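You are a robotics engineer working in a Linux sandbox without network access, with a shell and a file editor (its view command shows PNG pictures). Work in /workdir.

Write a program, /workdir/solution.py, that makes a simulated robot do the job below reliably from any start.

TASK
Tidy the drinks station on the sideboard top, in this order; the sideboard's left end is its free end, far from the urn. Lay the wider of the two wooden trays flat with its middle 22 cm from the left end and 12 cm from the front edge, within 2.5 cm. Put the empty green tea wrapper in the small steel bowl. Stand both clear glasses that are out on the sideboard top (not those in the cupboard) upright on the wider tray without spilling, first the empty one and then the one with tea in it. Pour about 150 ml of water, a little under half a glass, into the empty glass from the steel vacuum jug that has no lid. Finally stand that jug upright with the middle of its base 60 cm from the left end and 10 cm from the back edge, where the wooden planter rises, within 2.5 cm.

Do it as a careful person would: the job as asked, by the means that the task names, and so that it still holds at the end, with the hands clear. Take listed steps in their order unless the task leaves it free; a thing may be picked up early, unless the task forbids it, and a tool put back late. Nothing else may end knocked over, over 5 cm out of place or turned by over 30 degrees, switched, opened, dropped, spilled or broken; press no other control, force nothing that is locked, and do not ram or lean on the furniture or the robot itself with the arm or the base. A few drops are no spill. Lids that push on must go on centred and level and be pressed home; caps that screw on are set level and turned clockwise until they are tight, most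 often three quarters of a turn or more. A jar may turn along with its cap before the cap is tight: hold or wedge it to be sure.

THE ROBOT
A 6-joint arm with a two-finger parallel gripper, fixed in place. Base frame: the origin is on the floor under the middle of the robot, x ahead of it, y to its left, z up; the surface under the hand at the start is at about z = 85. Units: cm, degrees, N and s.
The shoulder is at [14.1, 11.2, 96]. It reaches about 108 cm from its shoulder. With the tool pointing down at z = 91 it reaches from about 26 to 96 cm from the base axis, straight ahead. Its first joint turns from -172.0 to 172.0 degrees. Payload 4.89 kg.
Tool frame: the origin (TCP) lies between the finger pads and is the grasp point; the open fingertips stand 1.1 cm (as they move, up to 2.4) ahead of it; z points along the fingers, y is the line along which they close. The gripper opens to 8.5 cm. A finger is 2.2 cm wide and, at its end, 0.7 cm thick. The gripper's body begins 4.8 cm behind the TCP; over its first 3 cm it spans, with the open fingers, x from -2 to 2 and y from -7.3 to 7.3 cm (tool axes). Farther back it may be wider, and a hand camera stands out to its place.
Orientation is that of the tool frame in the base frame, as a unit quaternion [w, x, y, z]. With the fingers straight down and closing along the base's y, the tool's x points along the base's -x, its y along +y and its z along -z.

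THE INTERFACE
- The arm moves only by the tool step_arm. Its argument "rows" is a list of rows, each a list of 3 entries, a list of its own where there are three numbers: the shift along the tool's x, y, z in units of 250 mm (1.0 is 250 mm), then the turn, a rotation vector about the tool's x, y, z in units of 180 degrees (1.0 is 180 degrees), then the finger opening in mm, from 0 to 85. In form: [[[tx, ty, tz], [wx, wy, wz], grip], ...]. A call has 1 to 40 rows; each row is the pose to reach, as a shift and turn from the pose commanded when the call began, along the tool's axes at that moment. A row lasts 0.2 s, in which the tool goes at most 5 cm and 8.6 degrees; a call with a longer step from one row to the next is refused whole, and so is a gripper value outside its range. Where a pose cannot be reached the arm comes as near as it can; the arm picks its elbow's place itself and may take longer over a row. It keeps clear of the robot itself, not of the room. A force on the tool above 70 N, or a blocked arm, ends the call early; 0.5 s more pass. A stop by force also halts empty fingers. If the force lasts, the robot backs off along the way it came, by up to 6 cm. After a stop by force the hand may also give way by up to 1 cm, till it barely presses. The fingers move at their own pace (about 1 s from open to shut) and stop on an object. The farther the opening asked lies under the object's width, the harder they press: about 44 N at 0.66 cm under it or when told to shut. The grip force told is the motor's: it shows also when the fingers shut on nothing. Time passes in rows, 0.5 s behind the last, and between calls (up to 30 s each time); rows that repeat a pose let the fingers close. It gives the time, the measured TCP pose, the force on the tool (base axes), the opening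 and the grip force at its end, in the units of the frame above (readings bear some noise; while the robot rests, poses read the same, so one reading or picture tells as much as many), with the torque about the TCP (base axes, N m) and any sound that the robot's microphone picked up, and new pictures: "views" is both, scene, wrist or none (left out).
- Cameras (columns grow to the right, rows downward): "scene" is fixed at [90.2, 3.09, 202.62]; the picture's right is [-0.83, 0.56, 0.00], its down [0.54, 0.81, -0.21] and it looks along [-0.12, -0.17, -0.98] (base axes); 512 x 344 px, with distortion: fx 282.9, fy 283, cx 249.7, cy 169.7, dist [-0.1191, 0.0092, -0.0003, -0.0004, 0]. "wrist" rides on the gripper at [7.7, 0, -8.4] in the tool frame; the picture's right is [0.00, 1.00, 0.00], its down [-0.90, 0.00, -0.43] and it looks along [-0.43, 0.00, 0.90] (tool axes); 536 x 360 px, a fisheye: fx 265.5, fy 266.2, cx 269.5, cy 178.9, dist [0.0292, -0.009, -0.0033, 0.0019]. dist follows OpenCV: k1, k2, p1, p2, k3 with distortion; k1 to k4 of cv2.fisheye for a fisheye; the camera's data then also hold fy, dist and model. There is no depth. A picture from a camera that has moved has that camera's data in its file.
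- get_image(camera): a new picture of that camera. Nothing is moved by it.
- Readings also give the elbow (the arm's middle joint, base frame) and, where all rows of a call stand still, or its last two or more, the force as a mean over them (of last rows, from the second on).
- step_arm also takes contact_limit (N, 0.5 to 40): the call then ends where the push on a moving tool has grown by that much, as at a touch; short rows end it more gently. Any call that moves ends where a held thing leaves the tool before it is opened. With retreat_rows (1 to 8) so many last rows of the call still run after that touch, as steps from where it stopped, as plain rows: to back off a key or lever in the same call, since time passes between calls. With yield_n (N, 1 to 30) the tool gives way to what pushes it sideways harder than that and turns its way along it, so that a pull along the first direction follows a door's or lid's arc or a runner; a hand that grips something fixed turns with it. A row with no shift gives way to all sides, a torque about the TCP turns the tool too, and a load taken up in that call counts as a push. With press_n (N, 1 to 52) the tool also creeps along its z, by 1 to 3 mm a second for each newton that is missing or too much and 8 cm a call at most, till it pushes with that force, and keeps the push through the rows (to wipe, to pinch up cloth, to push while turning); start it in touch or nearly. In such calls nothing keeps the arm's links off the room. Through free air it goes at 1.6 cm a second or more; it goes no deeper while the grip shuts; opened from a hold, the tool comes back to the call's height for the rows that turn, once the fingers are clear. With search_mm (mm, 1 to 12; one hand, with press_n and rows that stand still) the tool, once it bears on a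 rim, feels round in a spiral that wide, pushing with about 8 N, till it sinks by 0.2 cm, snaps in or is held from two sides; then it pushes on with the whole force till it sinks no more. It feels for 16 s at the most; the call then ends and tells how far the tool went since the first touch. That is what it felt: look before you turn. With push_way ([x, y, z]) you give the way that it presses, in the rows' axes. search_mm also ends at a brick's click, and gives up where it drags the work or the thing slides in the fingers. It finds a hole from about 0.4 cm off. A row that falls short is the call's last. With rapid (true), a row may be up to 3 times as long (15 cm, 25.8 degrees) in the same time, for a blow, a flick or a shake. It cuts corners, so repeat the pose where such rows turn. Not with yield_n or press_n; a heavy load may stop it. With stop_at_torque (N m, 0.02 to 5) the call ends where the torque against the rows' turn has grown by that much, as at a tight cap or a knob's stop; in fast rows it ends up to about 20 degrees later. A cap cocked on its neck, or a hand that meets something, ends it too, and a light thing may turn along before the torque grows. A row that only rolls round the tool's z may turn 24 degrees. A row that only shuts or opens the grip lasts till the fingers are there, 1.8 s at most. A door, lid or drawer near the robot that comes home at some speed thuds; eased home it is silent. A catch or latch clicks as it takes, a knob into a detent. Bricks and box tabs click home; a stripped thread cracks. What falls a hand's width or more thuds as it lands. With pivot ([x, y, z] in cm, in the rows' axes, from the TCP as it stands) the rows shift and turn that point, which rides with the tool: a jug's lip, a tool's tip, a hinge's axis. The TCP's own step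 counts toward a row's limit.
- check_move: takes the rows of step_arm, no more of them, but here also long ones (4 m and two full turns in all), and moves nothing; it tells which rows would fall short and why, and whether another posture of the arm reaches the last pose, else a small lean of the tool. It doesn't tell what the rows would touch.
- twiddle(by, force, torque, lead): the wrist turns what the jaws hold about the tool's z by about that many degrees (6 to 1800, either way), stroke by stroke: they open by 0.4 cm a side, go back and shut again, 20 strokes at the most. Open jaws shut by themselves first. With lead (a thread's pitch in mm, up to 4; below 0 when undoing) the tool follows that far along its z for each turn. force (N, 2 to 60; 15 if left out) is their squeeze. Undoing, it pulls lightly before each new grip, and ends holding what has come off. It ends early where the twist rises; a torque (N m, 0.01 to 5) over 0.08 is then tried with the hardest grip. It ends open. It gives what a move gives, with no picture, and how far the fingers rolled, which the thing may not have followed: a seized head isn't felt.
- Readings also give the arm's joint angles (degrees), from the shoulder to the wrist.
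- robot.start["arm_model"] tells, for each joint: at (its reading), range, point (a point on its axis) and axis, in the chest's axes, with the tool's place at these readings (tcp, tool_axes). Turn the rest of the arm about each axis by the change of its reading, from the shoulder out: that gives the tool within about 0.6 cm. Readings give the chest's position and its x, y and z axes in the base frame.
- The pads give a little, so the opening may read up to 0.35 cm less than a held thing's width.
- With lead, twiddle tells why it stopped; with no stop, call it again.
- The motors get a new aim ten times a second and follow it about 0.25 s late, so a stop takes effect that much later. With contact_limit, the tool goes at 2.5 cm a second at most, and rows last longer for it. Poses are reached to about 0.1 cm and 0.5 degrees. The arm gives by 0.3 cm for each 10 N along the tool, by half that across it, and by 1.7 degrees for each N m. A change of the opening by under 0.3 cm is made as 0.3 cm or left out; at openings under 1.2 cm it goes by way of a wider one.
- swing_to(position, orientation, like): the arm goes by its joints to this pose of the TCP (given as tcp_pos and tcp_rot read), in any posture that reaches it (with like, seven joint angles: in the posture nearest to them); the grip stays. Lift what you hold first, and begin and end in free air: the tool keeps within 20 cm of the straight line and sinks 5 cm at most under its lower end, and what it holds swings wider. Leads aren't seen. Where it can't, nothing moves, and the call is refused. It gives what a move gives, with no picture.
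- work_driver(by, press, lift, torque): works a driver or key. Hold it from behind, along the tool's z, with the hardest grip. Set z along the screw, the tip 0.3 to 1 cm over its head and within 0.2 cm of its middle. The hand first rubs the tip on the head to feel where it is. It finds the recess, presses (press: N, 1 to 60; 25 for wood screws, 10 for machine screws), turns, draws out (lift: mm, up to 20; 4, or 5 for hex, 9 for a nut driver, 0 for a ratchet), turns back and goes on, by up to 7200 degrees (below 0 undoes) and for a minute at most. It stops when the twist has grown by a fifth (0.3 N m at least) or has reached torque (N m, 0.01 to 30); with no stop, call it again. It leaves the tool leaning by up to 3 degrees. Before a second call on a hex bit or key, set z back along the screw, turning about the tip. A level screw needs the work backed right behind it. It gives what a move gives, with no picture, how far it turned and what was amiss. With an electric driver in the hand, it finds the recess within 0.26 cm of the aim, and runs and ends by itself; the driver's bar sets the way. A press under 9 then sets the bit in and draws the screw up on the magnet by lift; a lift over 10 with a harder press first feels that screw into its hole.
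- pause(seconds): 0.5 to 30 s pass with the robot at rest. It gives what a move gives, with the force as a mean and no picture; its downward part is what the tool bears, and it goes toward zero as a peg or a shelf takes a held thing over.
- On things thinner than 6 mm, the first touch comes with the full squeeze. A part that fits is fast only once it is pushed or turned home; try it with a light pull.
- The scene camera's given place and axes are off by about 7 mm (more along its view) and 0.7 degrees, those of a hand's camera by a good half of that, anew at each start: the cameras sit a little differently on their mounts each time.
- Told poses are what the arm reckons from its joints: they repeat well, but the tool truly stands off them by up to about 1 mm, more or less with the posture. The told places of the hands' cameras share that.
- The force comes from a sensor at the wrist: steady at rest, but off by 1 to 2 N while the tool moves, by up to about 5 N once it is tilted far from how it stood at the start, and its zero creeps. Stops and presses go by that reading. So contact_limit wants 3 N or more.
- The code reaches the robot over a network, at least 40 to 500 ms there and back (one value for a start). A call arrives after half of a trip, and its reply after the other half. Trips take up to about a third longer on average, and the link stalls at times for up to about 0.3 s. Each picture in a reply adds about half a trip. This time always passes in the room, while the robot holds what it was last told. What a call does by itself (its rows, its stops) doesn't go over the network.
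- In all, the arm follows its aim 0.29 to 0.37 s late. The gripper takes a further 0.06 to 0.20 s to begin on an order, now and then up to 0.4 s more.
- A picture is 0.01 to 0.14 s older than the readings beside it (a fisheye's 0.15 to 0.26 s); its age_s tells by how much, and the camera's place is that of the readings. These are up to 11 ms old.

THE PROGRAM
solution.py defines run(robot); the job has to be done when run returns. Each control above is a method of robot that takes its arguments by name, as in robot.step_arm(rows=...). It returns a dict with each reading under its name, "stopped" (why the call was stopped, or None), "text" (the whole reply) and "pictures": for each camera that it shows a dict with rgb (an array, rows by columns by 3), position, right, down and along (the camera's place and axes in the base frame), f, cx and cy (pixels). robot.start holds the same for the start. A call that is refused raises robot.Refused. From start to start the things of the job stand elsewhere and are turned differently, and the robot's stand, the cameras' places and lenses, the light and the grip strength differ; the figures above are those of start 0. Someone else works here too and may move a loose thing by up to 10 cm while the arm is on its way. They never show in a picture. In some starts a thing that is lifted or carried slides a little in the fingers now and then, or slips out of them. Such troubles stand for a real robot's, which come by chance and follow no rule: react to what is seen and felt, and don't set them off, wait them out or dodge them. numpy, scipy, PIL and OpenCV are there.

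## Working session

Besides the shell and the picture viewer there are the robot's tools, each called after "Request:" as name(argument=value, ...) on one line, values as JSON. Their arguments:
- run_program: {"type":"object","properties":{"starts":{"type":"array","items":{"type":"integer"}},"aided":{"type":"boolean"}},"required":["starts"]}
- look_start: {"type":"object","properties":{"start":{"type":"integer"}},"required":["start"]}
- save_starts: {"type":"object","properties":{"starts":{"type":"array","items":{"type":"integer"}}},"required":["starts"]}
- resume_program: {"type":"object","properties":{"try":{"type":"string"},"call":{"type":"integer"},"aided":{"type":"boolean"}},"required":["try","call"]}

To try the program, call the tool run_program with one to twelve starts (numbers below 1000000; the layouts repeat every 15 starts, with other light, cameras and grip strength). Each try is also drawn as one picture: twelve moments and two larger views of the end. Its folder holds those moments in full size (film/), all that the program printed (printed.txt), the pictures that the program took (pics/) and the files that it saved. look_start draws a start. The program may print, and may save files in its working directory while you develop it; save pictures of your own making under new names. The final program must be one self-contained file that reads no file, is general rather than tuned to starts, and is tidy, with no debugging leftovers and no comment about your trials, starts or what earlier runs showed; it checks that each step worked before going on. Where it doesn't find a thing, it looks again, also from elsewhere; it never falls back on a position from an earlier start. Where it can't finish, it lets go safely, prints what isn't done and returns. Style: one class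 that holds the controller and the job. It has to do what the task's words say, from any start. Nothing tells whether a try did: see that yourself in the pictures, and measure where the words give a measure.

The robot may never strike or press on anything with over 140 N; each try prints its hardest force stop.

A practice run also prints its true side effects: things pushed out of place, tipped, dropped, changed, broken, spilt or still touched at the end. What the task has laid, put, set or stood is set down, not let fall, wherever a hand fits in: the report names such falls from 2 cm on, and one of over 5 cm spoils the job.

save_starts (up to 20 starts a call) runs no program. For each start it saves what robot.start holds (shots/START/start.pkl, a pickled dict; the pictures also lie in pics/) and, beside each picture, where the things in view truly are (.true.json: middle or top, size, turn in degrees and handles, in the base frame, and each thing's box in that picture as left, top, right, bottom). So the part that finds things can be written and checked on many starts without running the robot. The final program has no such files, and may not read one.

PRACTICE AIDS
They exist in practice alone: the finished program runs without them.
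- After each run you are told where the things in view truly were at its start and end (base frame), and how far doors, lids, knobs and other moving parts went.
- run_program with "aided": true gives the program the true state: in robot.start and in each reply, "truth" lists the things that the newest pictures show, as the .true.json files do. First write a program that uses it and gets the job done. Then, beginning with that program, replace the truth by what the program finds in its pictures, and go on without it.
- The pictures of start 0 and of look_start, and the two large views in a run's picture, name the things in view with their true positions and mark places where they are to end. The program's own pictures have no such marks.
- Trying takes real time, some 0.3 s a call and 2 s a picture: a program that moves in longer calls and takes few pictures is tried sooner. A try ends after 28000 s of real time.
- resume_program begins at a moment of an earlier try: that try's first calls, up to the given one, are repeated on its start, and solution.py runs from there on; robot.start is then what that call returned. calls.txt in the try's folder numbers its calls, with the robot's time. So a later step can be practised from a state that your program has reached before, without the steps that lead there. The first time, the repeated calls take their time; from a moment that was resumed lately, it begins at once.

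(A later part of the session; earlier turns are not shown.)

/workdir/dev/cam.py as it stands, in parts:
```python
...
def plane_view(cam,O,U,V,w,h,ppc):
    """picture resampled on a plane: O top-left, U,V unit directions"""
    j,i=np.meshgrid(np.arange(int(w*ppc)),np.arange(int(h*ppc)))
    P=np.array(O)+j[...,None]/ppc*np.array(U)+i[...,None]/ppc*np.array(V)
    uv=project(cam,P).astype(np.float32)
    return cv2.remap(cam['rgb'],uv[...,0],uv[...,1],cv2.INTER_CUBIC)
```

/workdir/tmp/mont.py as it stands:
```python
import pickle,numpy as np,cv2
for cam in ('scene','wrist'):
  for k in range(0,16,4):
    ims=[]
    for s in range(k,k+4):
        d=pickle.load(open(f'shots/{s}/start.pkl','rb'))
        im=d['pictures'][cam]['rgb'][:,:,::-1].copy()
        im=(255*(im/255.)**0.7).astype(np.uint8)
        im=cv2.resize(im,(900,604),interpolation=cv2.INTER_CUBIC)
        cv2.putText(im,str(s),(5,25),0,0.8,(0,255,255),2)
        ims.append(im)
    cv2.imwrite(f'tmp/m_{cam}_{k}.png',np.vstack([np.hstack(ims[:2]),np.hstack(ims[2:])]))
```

```bash
cd /workdir; ls; ls dev tmp runs; cat dev/base.py; cat dev/cam.py; cat dev/mont.py; cat dev/survey.py
```

```text
dev
pics
runs
shots
solution.py
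start0
tmp
dev:
base.py
cam.py
e1.py
e2.py
e3.py
e4.py
e5.py
e6.py
mont.py
probe.py
survey.py
tour.py

runs:
002_start1
003_start1
004_start1
005_start1
006_start1
007_start1
008_start1
009_start1
010_start1
011_start0
011_start2
011_start3
011_start4
011_start5
011_start6

tmp:
geo.py
ik0.py
ik1.py
ik2.py
lg.py
m.png
m_scene_0.png
m_scene_12.png
m_scene_4.png
m_scene_8.png
m_wrist_0.png
m_wrist_12.png
m_wrist_4.png
m_wrist_8.png
mont.py
tab.py
z.py
import numpy as np, cv2, pickle, json
from scipy.spatial.transform import Rotation as Rot
np.set_printoptions(precision=2, suppress=True, linewidth=160)

def rot(axis, deg):
    a=np.asarray(axis,float)
    return Rot.from_rotvec(a/np.linalg.norm(a)*np.radians(deg)).as_matrix()
X,Y,Z=np.eye(3)
DOWN=np.array([[-1.,0,0],[0,1,0],[0,0,-1]])
def tool(yaw=0,pitch=0,roll=0):
    """yaw: heading of the lean; pitch: lean of the fingers from straight down toward the heading; roll about tool z (0: camera behind/below)"""
    return rot(Z,yaw)@rot(Y,-pitch)@DOWN@rot(Z,roll)
def quat(R):
    x,y,z,w=Rot.from_matrix(R).as_quat(); return [float(w),float(x),float(y),float(z)]
def mat(q):
    return Rot.from_quat([q[1],q[2],q[3],q[0]]).as_matrix()

class Arm:
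    def __init__(s,start):
        m=start['arm_model']; s.at=np.array(m['at']); s.pt=np.array(m['point'])+np.array(start['chest position']); s.ax=np.array(m['axis'])
        s.rng=np.array(m['range']); s.tcp=np.array(m['tcp'])+np.array(start['chest position']); s.R=np.array(m['tool_axes']).T
        s.use=[0,1,3,4,5,6]
    def fk(s,q):
        R=np.eye(3); t=np.zeros(3); pts=[];axs=[]
        for i in s.use:
            p=R@s.pt[i]+t; a=R@s.ax[i]; pts.append(p); axs.append(a/np.linalg.norm(a))
            Q=rot(a,q[i]-s.at[i]); R=Q@R; t=Q@(t-p)+p
        return R@s.tcp+t,R@s.R,np.array(pts),np.array(axs)
    def ik(s,p,R,q0,it=60):
        q=np.array(q0,float)
        for _ in range(it):
            pp,RR,pts,axs=s.fk(q)
            e=np.r_[(p-pp)/30,Rot.from_matrix(R@RR.T).as_rotvec()]
            if np.linalg.norm(e)<1e-4: break
            J=np.vstack([np.cross(axs,pp-pts).T/30,axs.T])
            d=J.T@np.linalg.solve(J@J.T+1e-4*np.eye(6),e)
            d*=min(1,0.3/np.abs(d).max())
            q[s.use]+=np.degrees(d)
        return q,np.linalg.norm(e)

class Ctl:
    def __init__(s,robot):
        s.robot=robot; s.st=robot.start; s.grip=85; s.shots=[]
    @property
    def p(s): return np.array(s.st['tcp_pos'],float)
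    @property
    def R(s): return mat(s.st['tcp_rot'])
    def rows(s,poses,grip=None):
        p0,R0=s.p,s.R
        if grip is not None: s.grip=grip
        return [[(R0.T@(p-p0)/25).tolist(),(Rot.from_matrix(R0.T@R).as_rotvec()/np.pi).tolist(),float(s.grip)] for p,R in poses]
    def move(s,p=None,R=None,grip=None,step=4.0,turn=7.0,views='none',hold=0,smooth=False,**kw):
        p0,R0=s.p,s.R
        p=p0 if p is None else np.array(p,float); R=R0 if R is None else R
        w=Rot.from_matrix(R0.T@R).as_rotvec()
        n=max(1,int(np.ceil((1.5 if smooth else 1)*max(np.linalg.norm(p-p0)/step,np.degrees(np.linalg.norm(w))/turn))))
        ts=np.arange(1,n+1)/n
        if smooth: ts=ts*ts*(3-2*ts)
        poses=[(p0+t*(p-p0),R0@Rot.from_rotvec(w*t).as_matrix()) for t in ts]+[(p,R)]*hold
        while poses:
            part,poses=poses[:40],poses[40:]
            s.st=s.robot.step_arm(rows=s.rows(part,grip),views='none' if poses else views,**kw)
            if s.st['stopped']: print('  stopped:',s.st['stopped']); break
        return s.st
    def swing(s,p,R,like=None):
        kw={} if like is None else dict(like=[float(v) for v in like])
        s.st=s.robot.swing_to(position=[float(v) for v in p],orientation=quat(R),**kw)
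    def show(s,tag=''):
        t=s.st
        print(tag,'t',t['time'],'p',t['tcp_pos'],'F',t['ft_force'],'T',t['ft_torque'],'w',t['grip_width'],t['grip_force'],'q',t['joint angles'],t['stopped'] or '')
    def snap(s,cam='wrist',tag=''):
        r=s.robot.get_image(camera=cam)
        s.shots.append((tag,cam,r['pictures'][cam],r.get('truth'),dict(p=s.p,R=s.R)))
        return r
    def save(s):
        pickle.dump(s.shots,open('shots.pkl','wb'))
def find(truth,name):
    if isinstance(truth,dict): truth=truth.get('things',truth)
    return [t for t in truth if t['name']==name]
def tip(w):
    return 1.1+1.25*(np.sqrt(5.71**2-(w/2-0.49)**2)-4.3)/1.39
def unit(deg): return np.array([np.cos(np.radians(deg)),np.sin(np.radians(deg)),0.])
def project(cam,P):
    P=np.asarray(P,float); d=P-cam['position']
    x,y,z=d@cam['right'],d@cam['down'],d@cam['along']; k=cam['dist']
    if cam['model']=='fisheye':
        r=np.hypot(x,y)+1e-9; t=np.arctan2(r,z); t2=t*t
        s=t*(1+t2*(k[0]+t2*(k[1]+t2*(k[2]+t2*k[3]))))/r; u,v=x*s,y*s
    else:
        x,y=x/z,y/z; r2=x*x+y*y; s=1+r2*(k[0]+r2*(k[1]+r2*k[4]))
        u=x*s+2*k[2]*x*y+k[3]*(r2+2*x*x); v=y*s+k[2]*(r2+2*y*y)+2*k[3]*x*y
    return np.stack([cam['f']*u+cam['cx'],cam['fy']*v+cam['cy']],-1)
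def rays(cam,uv):
    uv=np.asarray(uv,float).reshape(-1,1,2); K=np.array([[cam['f'],0,cam['cx']],[0,cam['fy'],cam['cy']],[0,0,1]])
    if cam['model']=='fisheye':
        x=(uv[:,0,0]-cam['cx'])/cam['f']; y=(uv[:,0,1]-cam['cy'])/cam['fy']; td=np.hypot(x,y)+1e-9; t=td.copy(); k=cam['dist']
        for _ in range(8):
            t2=t*t; t=td/(1+t2*(k[0]+t2*(k[1]+t2*(k[2]+t2*k[3]))))
        n=np.c_[x/td*np.sin(t),y/td*np.sin(t),np.cos(t)]
    else:
        n=cv2.undistortPoints(uv,K,np.array(cam['dist']))[:,0]; n=np.c_[n,np.ones(len(n))]
    d=n@np.array([cam['right'],cam['down'],cam['along']]); return d/np.linalg.norm(d,axis=1,keepdims=True)
def onplane(cam,uv,z):
    d=rays(cam,uv); return cam['position']+d*((z-cam['position'][2])/d[:,2])[:,None]
def circle(c,r,z,n=60):
    a=np.linspace(0,2*np.pi,n,endpoint=False); return np.c_[c[0]+r*np.cos(a),c[1]+r*np.sin(a),np.full(n,z)]
def plane_view(cam,O,U,V,w,h,ppc):
    """picture resampled on a plane: O top-left, U,V unit directions"""
    j,i=np.meshgrid(np.arange(int(w*ppc)),np.arange(int(h*ppc)))
    P=np.array(O)+j[...,None]/ppc*np.array(U)+i[...,None]/ppc*np.array(V)
    uv=project(cam,P).astype(np.float32)
    return cv2.remap(cam['rgb'],uv[...,0],uv[...,1],cv2.INTER_CUBIC)
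import sys,pickle,numpy as np,cv2,glob
def mont(ims,cols,out,scale=1.5,g=0.7):
    o=[]
    for tag,im in ims:
        im=(255*(im[:,:,::-1]/255.)**g).astype(np.uint8)
        im=cv2.resize(im,(int(536*scale),int(360*scale)),interpolation=cv2.INTER_CUBIC)
        cv2.putText(im,str(tag),(5,20),0,0.6,(0,255,255),1); o.append(im)
    while len(o)%cols: o.append(o[0]*0)
    cv2.imwrite(out,np.vstack([np.hstack(o[i:i+cols]) for i in range(0,len(o),cols)]))
if __name__=='__main__':
    run=glob.glob('runs/%s_*'%sys.argv[1])[0]
    sh=pickle.load(open(run+'/shots.pkl','rb'))
    idx=[int(a) for a in sys.argv[2].split(',')] if sys.argv[2]!='all' else range(len(sh))
    mont([(f'{i} {sh[i][0]}',sh[i][2]['rgb']) for i in idx],int(sys.argv[3]) if len(sys.argv)>3 else 2,'tmp/m.png',float(sys.argv[4]) if len(sys.argv)>4 else 1.5)
def run(robot):
    c=Ctl(robot); T=list(robot.start['truth'])
    c.shots.append(('start','scene',robot.start['pictures']['scene'],T,dict(p=c.p,R=c.R)))
    top=np.array(find(T,'sideboard top')[0]['top']); f=top[0]-37.2; l=top[1]+98.2
    def go(tag,p,R,grip=None,snap=True):
        c.move(p,R,grip=grip,step=4.8,turn=8,hold=1)
        if np.linalg.norm(c.p-p)>0.5: c.show('short '+tag)
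        if snap: c.snap('wrist',tag)
    def cur(name):
        for s in c.shots[::-1]:
            t=find(s[3],name)
            if len(t)==len(find(T,name)): return t
    go('front',[f+9,l-55,116],tool(0,-5))
    go('corner',[f+9,l-15,116],tool(0,-5))
    go('back',[f+42,l-25,118],tool(0,5))
    t=np.array(cur('wide wooden tray')[0]['centre'])
    go('trayhover',[t[0]-2,t[1],102],tool(17,0))
    j=cur('open vacuum jug')[0]; sp=j['yaw']-180; base=np.array(j['centre'])+unit(sp)*2.45; base[2]=85
    go('jugfront',base+[-27,-4,33],tool(8,35))
    go('jugmid',base+[-22,-15,30],tool(38,42))
    R=rot(Z,sp)@rot(Y,-6)@tool(90,50); p=base+rot(Z,sp)@[-10.6,0,19]
    go('jugpre',p-R[:,2]*11,R,grip=38)
    go('x',[f+40,l-35,116],tool(0,10),grip=85,snap=False)
    go('gl1',[f+36,l-60,110],tool(0,10))
    go('gl2',[f+36,l-80,110],tool(-20,10))
    for k,g in enumerate(sorted(cur('glass'),key=lambda g:g['centre'][1])):
        b=np.array(g['centre']); b[2]=85; yaw=-25
        R=rot(Z,yaw)@rot(X,5)@tool(0,20); p=b+unit(yaw-90)*4.5+[0,0,8.2]
        go(f'g{k}hi',p-R[:,2]*13,R,grip=40); go(f'g{k}lo',p-R[:,2]*4.5,R); go('x',p-R[:,2]*12,R,snap=False)
    b=np.array(cur('steel bowl')[0]['centre']); go('bowl',[b[0],b[1],101],tool(0,0),grip=85)
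    w=np.array(cur('empty tea wrapper')[0]['centre']); go('wrapper',[w[0],w[1],99],tool(0,0))
    c.save()
```

```bash
cd /workdir; cat dev/e4.py; cat dev/e5.py; for s in 0 2 3 4 5 6; do echo == $s; cat runs/011_start$s/printed.txt | head; done; python dev/mont.py 011 all 4 0.9; ls -d runs/011_*; python - <<'E'
import pickle,json
sh=pickle.load(open('/workdir/runs/011_start0/shots.pkl','rb'))
for t in sh[0][3]: print(json.dumps(t))
E
```

```text
def run(robot):
    c=Ctl(robot); T=robot.start['truth']
    def tr(name,cam='scene',tag=''):
        r=c.snap(cam,tag); return find(r['truth'],name)
    def rest(tag,s=1.0):
        c.st=robot.pause(seconds=s); c.show(tag)
    top=np.array(find(T,'sideboard top')[0]['top']); front=top[0]-37.2; left=top[1]+98.2
    t=find(T,'wide wooden tray')[0]; cen=np.array(t['centre']); yaw=t['yaw']+180
    c.move([65,0,112],tool())
    c.move([cen[0],cen[1],90],tool(yaw-0),grip=85)
    c.move([cen[0],cen[1],86],step=0.4,contact_limit=4); c.show('touch')
    p0=c.p; goal=np.array([front+12,left-22,p0[2]])
    c.st=robot.step_arm(rows=c.rows([(c.p,c.R)]*4),views='none',press_n=20); c.show('press')
    p0=c.p; goal[2]=p0[2]; n=40
    poses=[(p0+(goal-p0)*k/n,tool(yaw+(90-yaw)*k/n)) for k in range(1,n+1)]
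    c.st=robot.step_arm(rows=c.rows(poses),views='none',press_n=20); c.show('drag')
    c.move(c.p+[0,0,20]); t=tr('wide wooden tray','wrist')[0]; print(t)
    tc=np.array(t['centre'])
    gl=sorted(find(T,'glass'),key=lambda g:g['centre'][1])
    for g,dy,via in ((gl[0],6.3,[[87,-30],[80,-8]]),(gl[1],-6.3,[[70,-5]])):
        g=np.array(g['centre']); g[2]=85
        def gp(b,yaw): 
            R=rot(Z,yaw)@rot(X,5)@tool(0,15); return b+unit(yaw-90)*4.5+[0,0,8.2],R
        p,R=gp(g,-25)
        c.move(p+[0,0,12],R,grip=35); c.snap('wrist','over'); c.move(p,R,step=2,contact_limit=5); rest('at'); c.snap('wrist','at')
        c.move(grip=0,hold=5); rest('shut'); c.snap('wrist','shut')
        c.move(c.p+[0,0,3],step=1); rest('lift',3); print(tr('glass','wrist','lift'))
        for v in via: c.move(*gp(np.array([v[0],v[1],88.]),0),smooth=True,step=2.5)
        b=np.array([tc[0],tc[1]+dy,88.]); c.move(*gp(b,0),smooth=True,step=2.5); rest('over'); print(tr('glass','wrist','over'))
        c.move(c.p-[0,0,3],step=0.2,contact_limit=4); rest('down'); c.move(grip=30,hold=5); c.move(c.p+[0,0,12],step=2); print(tr('glass','wrist','placed'))
    c.move([65,10,115],tool(20,20))
    c.save()
def run(robot):
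    c=Ctl(robot)
    def tr(name,cam='scene',tag=''):
        r=c.snap(cam,tag); return find(r['truth'],name)
    def rest(tag,s=1.0):
        c.st=robot.pause(seconds=s); c.show(tag)
    def jug(tag):
        j=tr('open vacuum jug','scene',tag)[0]; print('   ',{k:j[k] for k in j if k not in('name','size')}); return j
    j=jug('before'); sp=j['yaw']-180; base=np.array(j['centre'])+unit(sp)*2.45; base[2]=85
    g=np.array([45.4,20.4,85.8])
    PITCH=50; GZ=20.0; LEAN=-6
    def hold(base,sp,tilt):
        Rj=rot(Z,sp)@rot(Y,tilt); R=Rj@rot(Y,LEAN)@tool(90,PITCH)
        return np.array(base)+Rj@[-10.6,0,GZ]-R[:,2]*0.4,R
    def lip(L,sp,tilt):
        Rj=rot(Z,sp)@rot(Y,tilt); return hold(np.array(L)-Rj@[6,0,29.5],sp,tilt)
    p,R=hold(base,sp,0)
    c.move(p-R[:,2]*10,R,grip=36); c.snap('wrist','pre'); c.move(p,R,step=2,contact_limit=10); rest('at',3); c.snap('wrist','at')
    c.move(grip=0,hold=6); rest('shut'); c.snap('wrist','shut')
    c.move(c.p+[0,0,5],step=0.7); rest('lift',3); jug('lift'); c.snap('wrist','lift')
    c.move(*hold([85,25,90],-50,0),smooth=True,step=2.5,turn=5); c.move(*hold([70,36,92],-95,0),smooth=True,step=2.5,turn=5)
    def at(tilt):
        z=max(98,88.5+29.5*np.cos(np.radians(tilt)))+max(0,(50-tilt)*0.05); back=1.8+max(0,50-tilt)*0.25
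        return lip([g[0]-unit(-95)[0]*back,g[1]-unit(-95)[1]*back,z],-95,tilt)
    for t in (0,15,30,40): c.move(*at(t),smooth=True,step=2.5,turn=4); rest(f't{t}',2); jug('')
    for k in range(3):
        rest('ref',8); c.move(*at(48),turn=2); c.move(*at(40),turn=2)
    rest('ref',8); f0=c.st['ft_force'][2]
    for t in range(46,100,2):
        c.move(*at(t),turn=1); rest(f't{t}',3); jug(f't{t}')
        extra=[l for l in c.st['text'].split('\n') if not l.startswith(('time','tcp','ft_','grip','joint','elbow','chest'))]
        if extra: print(extra)
        if t%6==0: c.snap('wrist',f't{t}')
        if c.st['ft_force'][2]>f0+1.6: break
    rest('more',5); rest('more',5); c.snap('wrist','end')
    for tt in range(t,40,-5): c.move(*at(tt),turn=3)
    c.move(*at(40),turn=2)
    for k in range(3):
        rest('ref',8); c.move(*at(48),turn=2); c.move(*at(40),turn=2)
    print(tr('glass'))
    c.save()
== 0
== 2
== 3
== 4
== 5
== 6
runs/011_start0
runs/011_start2
runs/011_start3
runs/011_start4
runs/011_start5
runs/011_start6
{"name": "wide wooden tray", "centre": [90.0, -1.3, 85.9], "size": [30.0, 18.8, 1.8], "yaw": -163.0, "tilt": 0, "foot_top_z": [85.0, 86.8]}
{"name": "sideboard top", "top": [73.9, -67.5, 85.0], "size": [196.0, 73.9], "yaw": -90.0}
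{"name": "empty tea wrapper", "centre": [48.7, -55.3, 86.1], "corners": [[53.3, -57.4, 86.0], [51.6, -50.9, 86.2], [45.7, -54.0, 86.1], [46.4, -59.1, 86.0]], "top_z": 86.8, "own_corners": [[45.7, -54.0, 86.1], [46.4, -59.1, 86.0], [53.3, -57.4, 86.0], [51.6, -50.9, 86.2]], "lies_open": 1.0}
{"name": "steel bowl", "centre": [51.5, -22.2, 87.6], "size": [10.6, 10.3, 5.2], "yaw": -49.0, "tilt": 0, "foot_top_z": [85.0, 90.2]}
{"name": "glass", "centre": [82.0, -49.1, 89.3], "size": [9.4, 9.2, 8.6], "yaw": 9.0, "tilt": 0, "foot_top_z": [85.0, 93.6]}
{"name": "glass", "centre": [76.0, -26.2, 89.3], "size": [9.4, 9.2, 8.6], "yaw": -41.0, "tilt": 0, "foot_top_z": [85.0, 93.6]}
{"name": "open vacuum jug", "centre": [102.0, 22.7, 99.9], "size": [18.2, 13.3, 29.8], "yaw": 167.0, "tilt": 0, "foot_top_z": [85.0, 114.8], "handles": [[94.0, 24.6, 106.0]]}
{"name": "jug row's left end", "top": [103.0, -29.5, 85.0], "size": [14.0, 15.0], "yaw": -90.0}
{"name": "torn wrapper scrap", "centre": [51.5, -22.1, 85.5], "corners": [[51.2, -20.3, 85.5], [51.2, -20.3, 85.5], [50.5, -22.9, 85.6], [52.5, -23.5, 85.4]], "top_z": 85.6, "own_corners": [[50.5, -22.9, 85.6], [52.5, -23.5, 85.4], [52.0, -22.2, 85.5], [51.2, -20.3, 85.5]], "lies_open": 1.0}
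```

View /workdir/tmp/m.png

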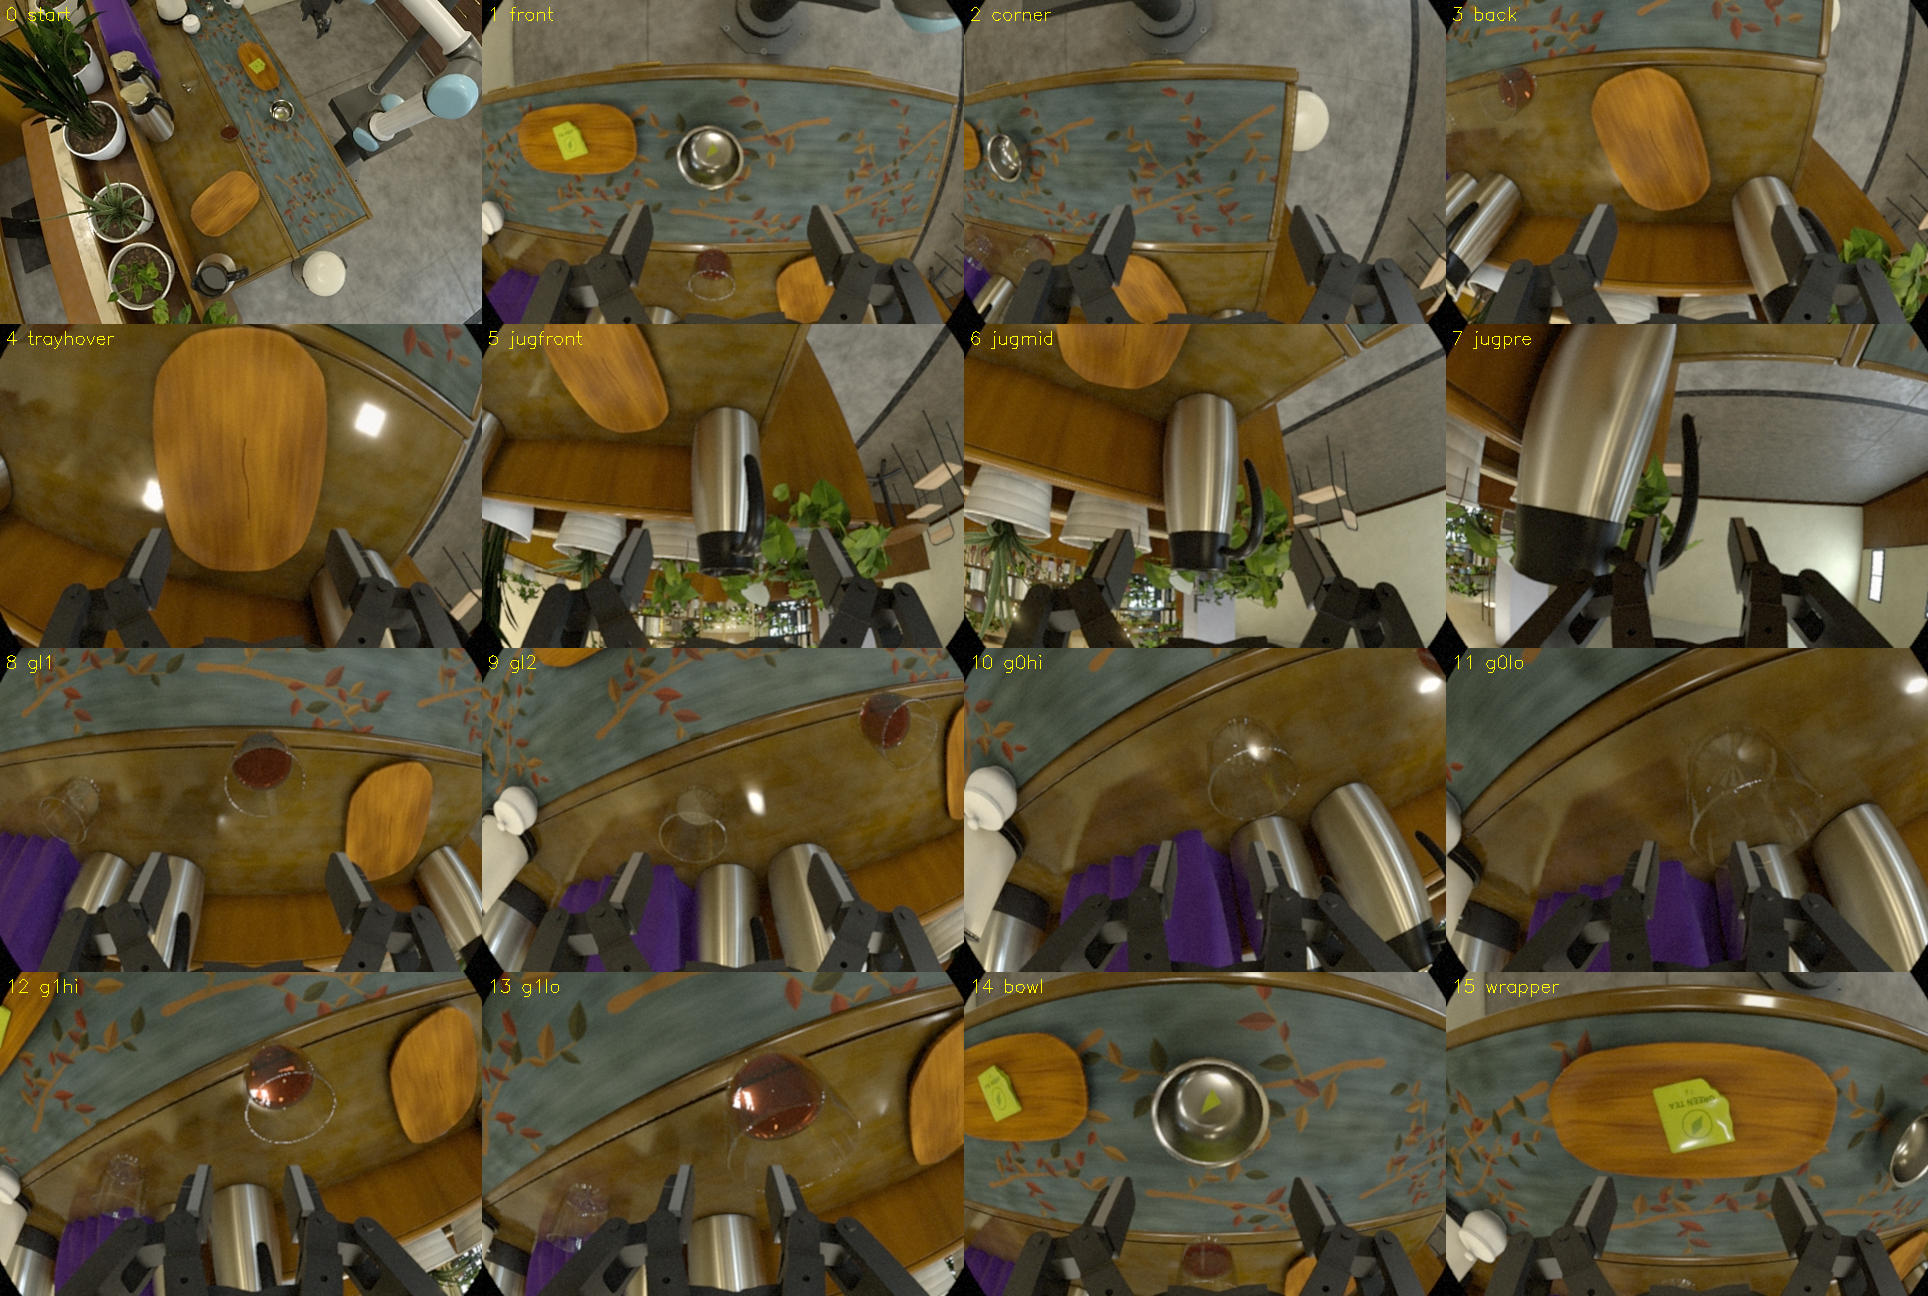

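```bash
cd /workdir; cat > tmp/tab2.py <<'E'
import json,glob,numpy as np
for s in range(15):
    fn=glob.glob(f'shots/{s}/*scene*.true.json')+glob.glob(f'shots/{s}/**/*scene*.true.json',recursive=True)
    T=json.load(open(fn[0]))
    if isinstance(T,dict): T=T.get('things',T)
    g=lambda n:[t for t in T if t['name']==n]
    top=g('sideboard top')[0]['top']; f=top[0]-37.2; l=top[1]+98.2
    r=lambda t:'(%5.1f,%6.1f)'%(t['centre'][0]-f,t['centre'][1]-l)
    print(s,'f %.1f l %.1f'%(f,l),'tray',r(g('wide wooden tray')[0]),g('wide wooden tray')[0]['yaw'],'bowl',r(g('steel bowl')[0]),'wr',r(g('empty tea wrapper')[0]),'gl',*[r(t) for t in g('glass')],'jug',r(g('open vacuum jug')[0]),g('open vacuum jug')[0]['yaw'])
E
python tmp/tab2.py
cat > tmp/orth.py <<'E'
import sys,pickle,numpy as np,cv2
sys.path.insert(0,'dev'); exec(open('dev/base.py').read()); exec(open('dev/cam.py').read())
ims=[]
for s in (0,2,3,4,5,6,7,8):
    st=pickle.load(open(f'shots/{s}/start.pkl','rb')); c=st['pictures']['scene']
    im=plane_view(c,[120,50,85],[0,-1,0],[-1,0,0],160,100,3)
    ims.append((255*(im[:,:,::-1]/255.)**0.7).astype(np.uint8))
cv2.imwrite('tmp/m.png',np.vstack([np.hstack(ims[:4]),np.hstack(ims[4:])]))
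E
python tmp/orth.py
```

```text
0 f 36.7 l 30.7 tray ( 53.3, -32.0) -163.0 bowl ( 14.8, -52.9) wr ( 12.0, -86.0) gl ( 45.3, -79.8) ( 39.3, -56.9) jug ( 65.3,  -8.0) 167.0
1 f 31.7 l 35.7 tray ( 58.0, -31.1) -163.0 bowl ( 26.2, -52.6) wr ( 12.0, -86.0) gl ( 45.9, -78.0) ( 43.3, -59.7) jug ( 65.3,  -8.0) 167.0
2 f 31.7 l 35.7 tray ( 51.9, -32.4) -163.0 bowl ( 30.1, -62.6) wr ( 12.0, -86.0) gl ( 53.1, -78.1) ( 47.3, -59.6) jug ( 65.3,  -8.0) 167.0
3 f 31.7 l 35.7 tray ( 54.1, -31.6) -163.0 bowl ( 14.7, -57.6) wr ( 12.0, -86.0) gl ( 46.2, -88.5) ( 40.1, -57.7) jug ( 65.3,  -8.0) 167.0
4 f 31.7 l 40.7 tray ( 53.3, -32.2) -163.0 bowl ( 19.3, -59.2) wr ( 12.0, -86.0) gl ( 46.2, -81.9) ( 37.2, -57.4) jug ( 65.3,  -8.0) 167.0
5 f 36.7 l 40.7 tray ( 51.8, -31.9) -163.0 bowl ( 17.6, -46.2) wr ( 12.0, -86.0) gl ( 45.7, -85.7) ( 43.3, -59.7) jug ( 65.3,  -8.0) 167.0
6 f 31.7 l 40.7 tray ( 51.9, -32.5) -163.0 bowl ( 22.6, -59.5) wr ( 12.0, -86.0) gl ( 46.9, -76.6) ( 38.2, -58.4) jug ( 65.3,  -8.0) 167.0
7 f 31.7 l 35.7 tray ( 52.1, -33.3) -163.0 bowl ( 16.4, -61.6) wr ( 12.0, -86.0) gl ( 45.7, -78.3) ( 43.3, -59.7) jug ( 65.3,  -8.0) 167.0
8 f 31.7 l 35.7 tray ( 51.6, -33.9) -163.0 bowl ( 34.8, -75.0) wr ( 12.0, -86.0) gl ( 45.2, -89.9) ( 40.0, -59.5) jug ( 65.3,  -8.0) 167.0
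9 f 31.7 l 35.7 tray ( 58.0, -31.1) -163.0 bowl ( 12.5, -47.5) wr ( 12.0, -86.0) gl ( 47.7, -76.5) ( 43.3, -59.7) jug ( 65.3,  -8.0) 167.0
10 f 36.7 l 30.7 tray ( 58.0, -31.1) -163.0 bowl ( 20.5, -58.2) wr ( 12.0, -86.0) gl ( 45.2, -78.1) ( 43.3, -59.7) jug ( 65.3,  -8.0) 167.0
11 f 31.7 l 30.7 tray ( 58.0, -31.1) -163.0 bowl ( 30.6, -75.1) wr ( 12.0, -86.0) gl ( 53.1, -78.1) ( 41.1, -58.8) jug ( 65.3,  -8.0) 167.0
12 f 31.7 l 35.7 tray ( 47.1, -34.3) -163.0 bowl ( 15.3, -54.2) wr ( 12.0, -86.0) gl ( 47.4, -80.8) ( 45.8, -56.5) jug ( 65.3,  -8.0) 167.0
13 f 31.7 l 35.7 tray ( 58.7, -31.5) -163.0 bowl ( 22.0, -61.3) wr ( 12.0, -86.0) gl ( 53.1, -78.1) ( 47.8, -63.3) jug ( 65.3,  -8.0) 167.0
14 f 31.7 l 35.7 tray ( 45.3, -34.7) -163.0 bowl ( 17.7, -48.5) wr ( 12.0, -86.0) gl ( 44.8, -76.9) ( 43.3, -59.7) jug ( 65.3,  -8.0) 167.0
```

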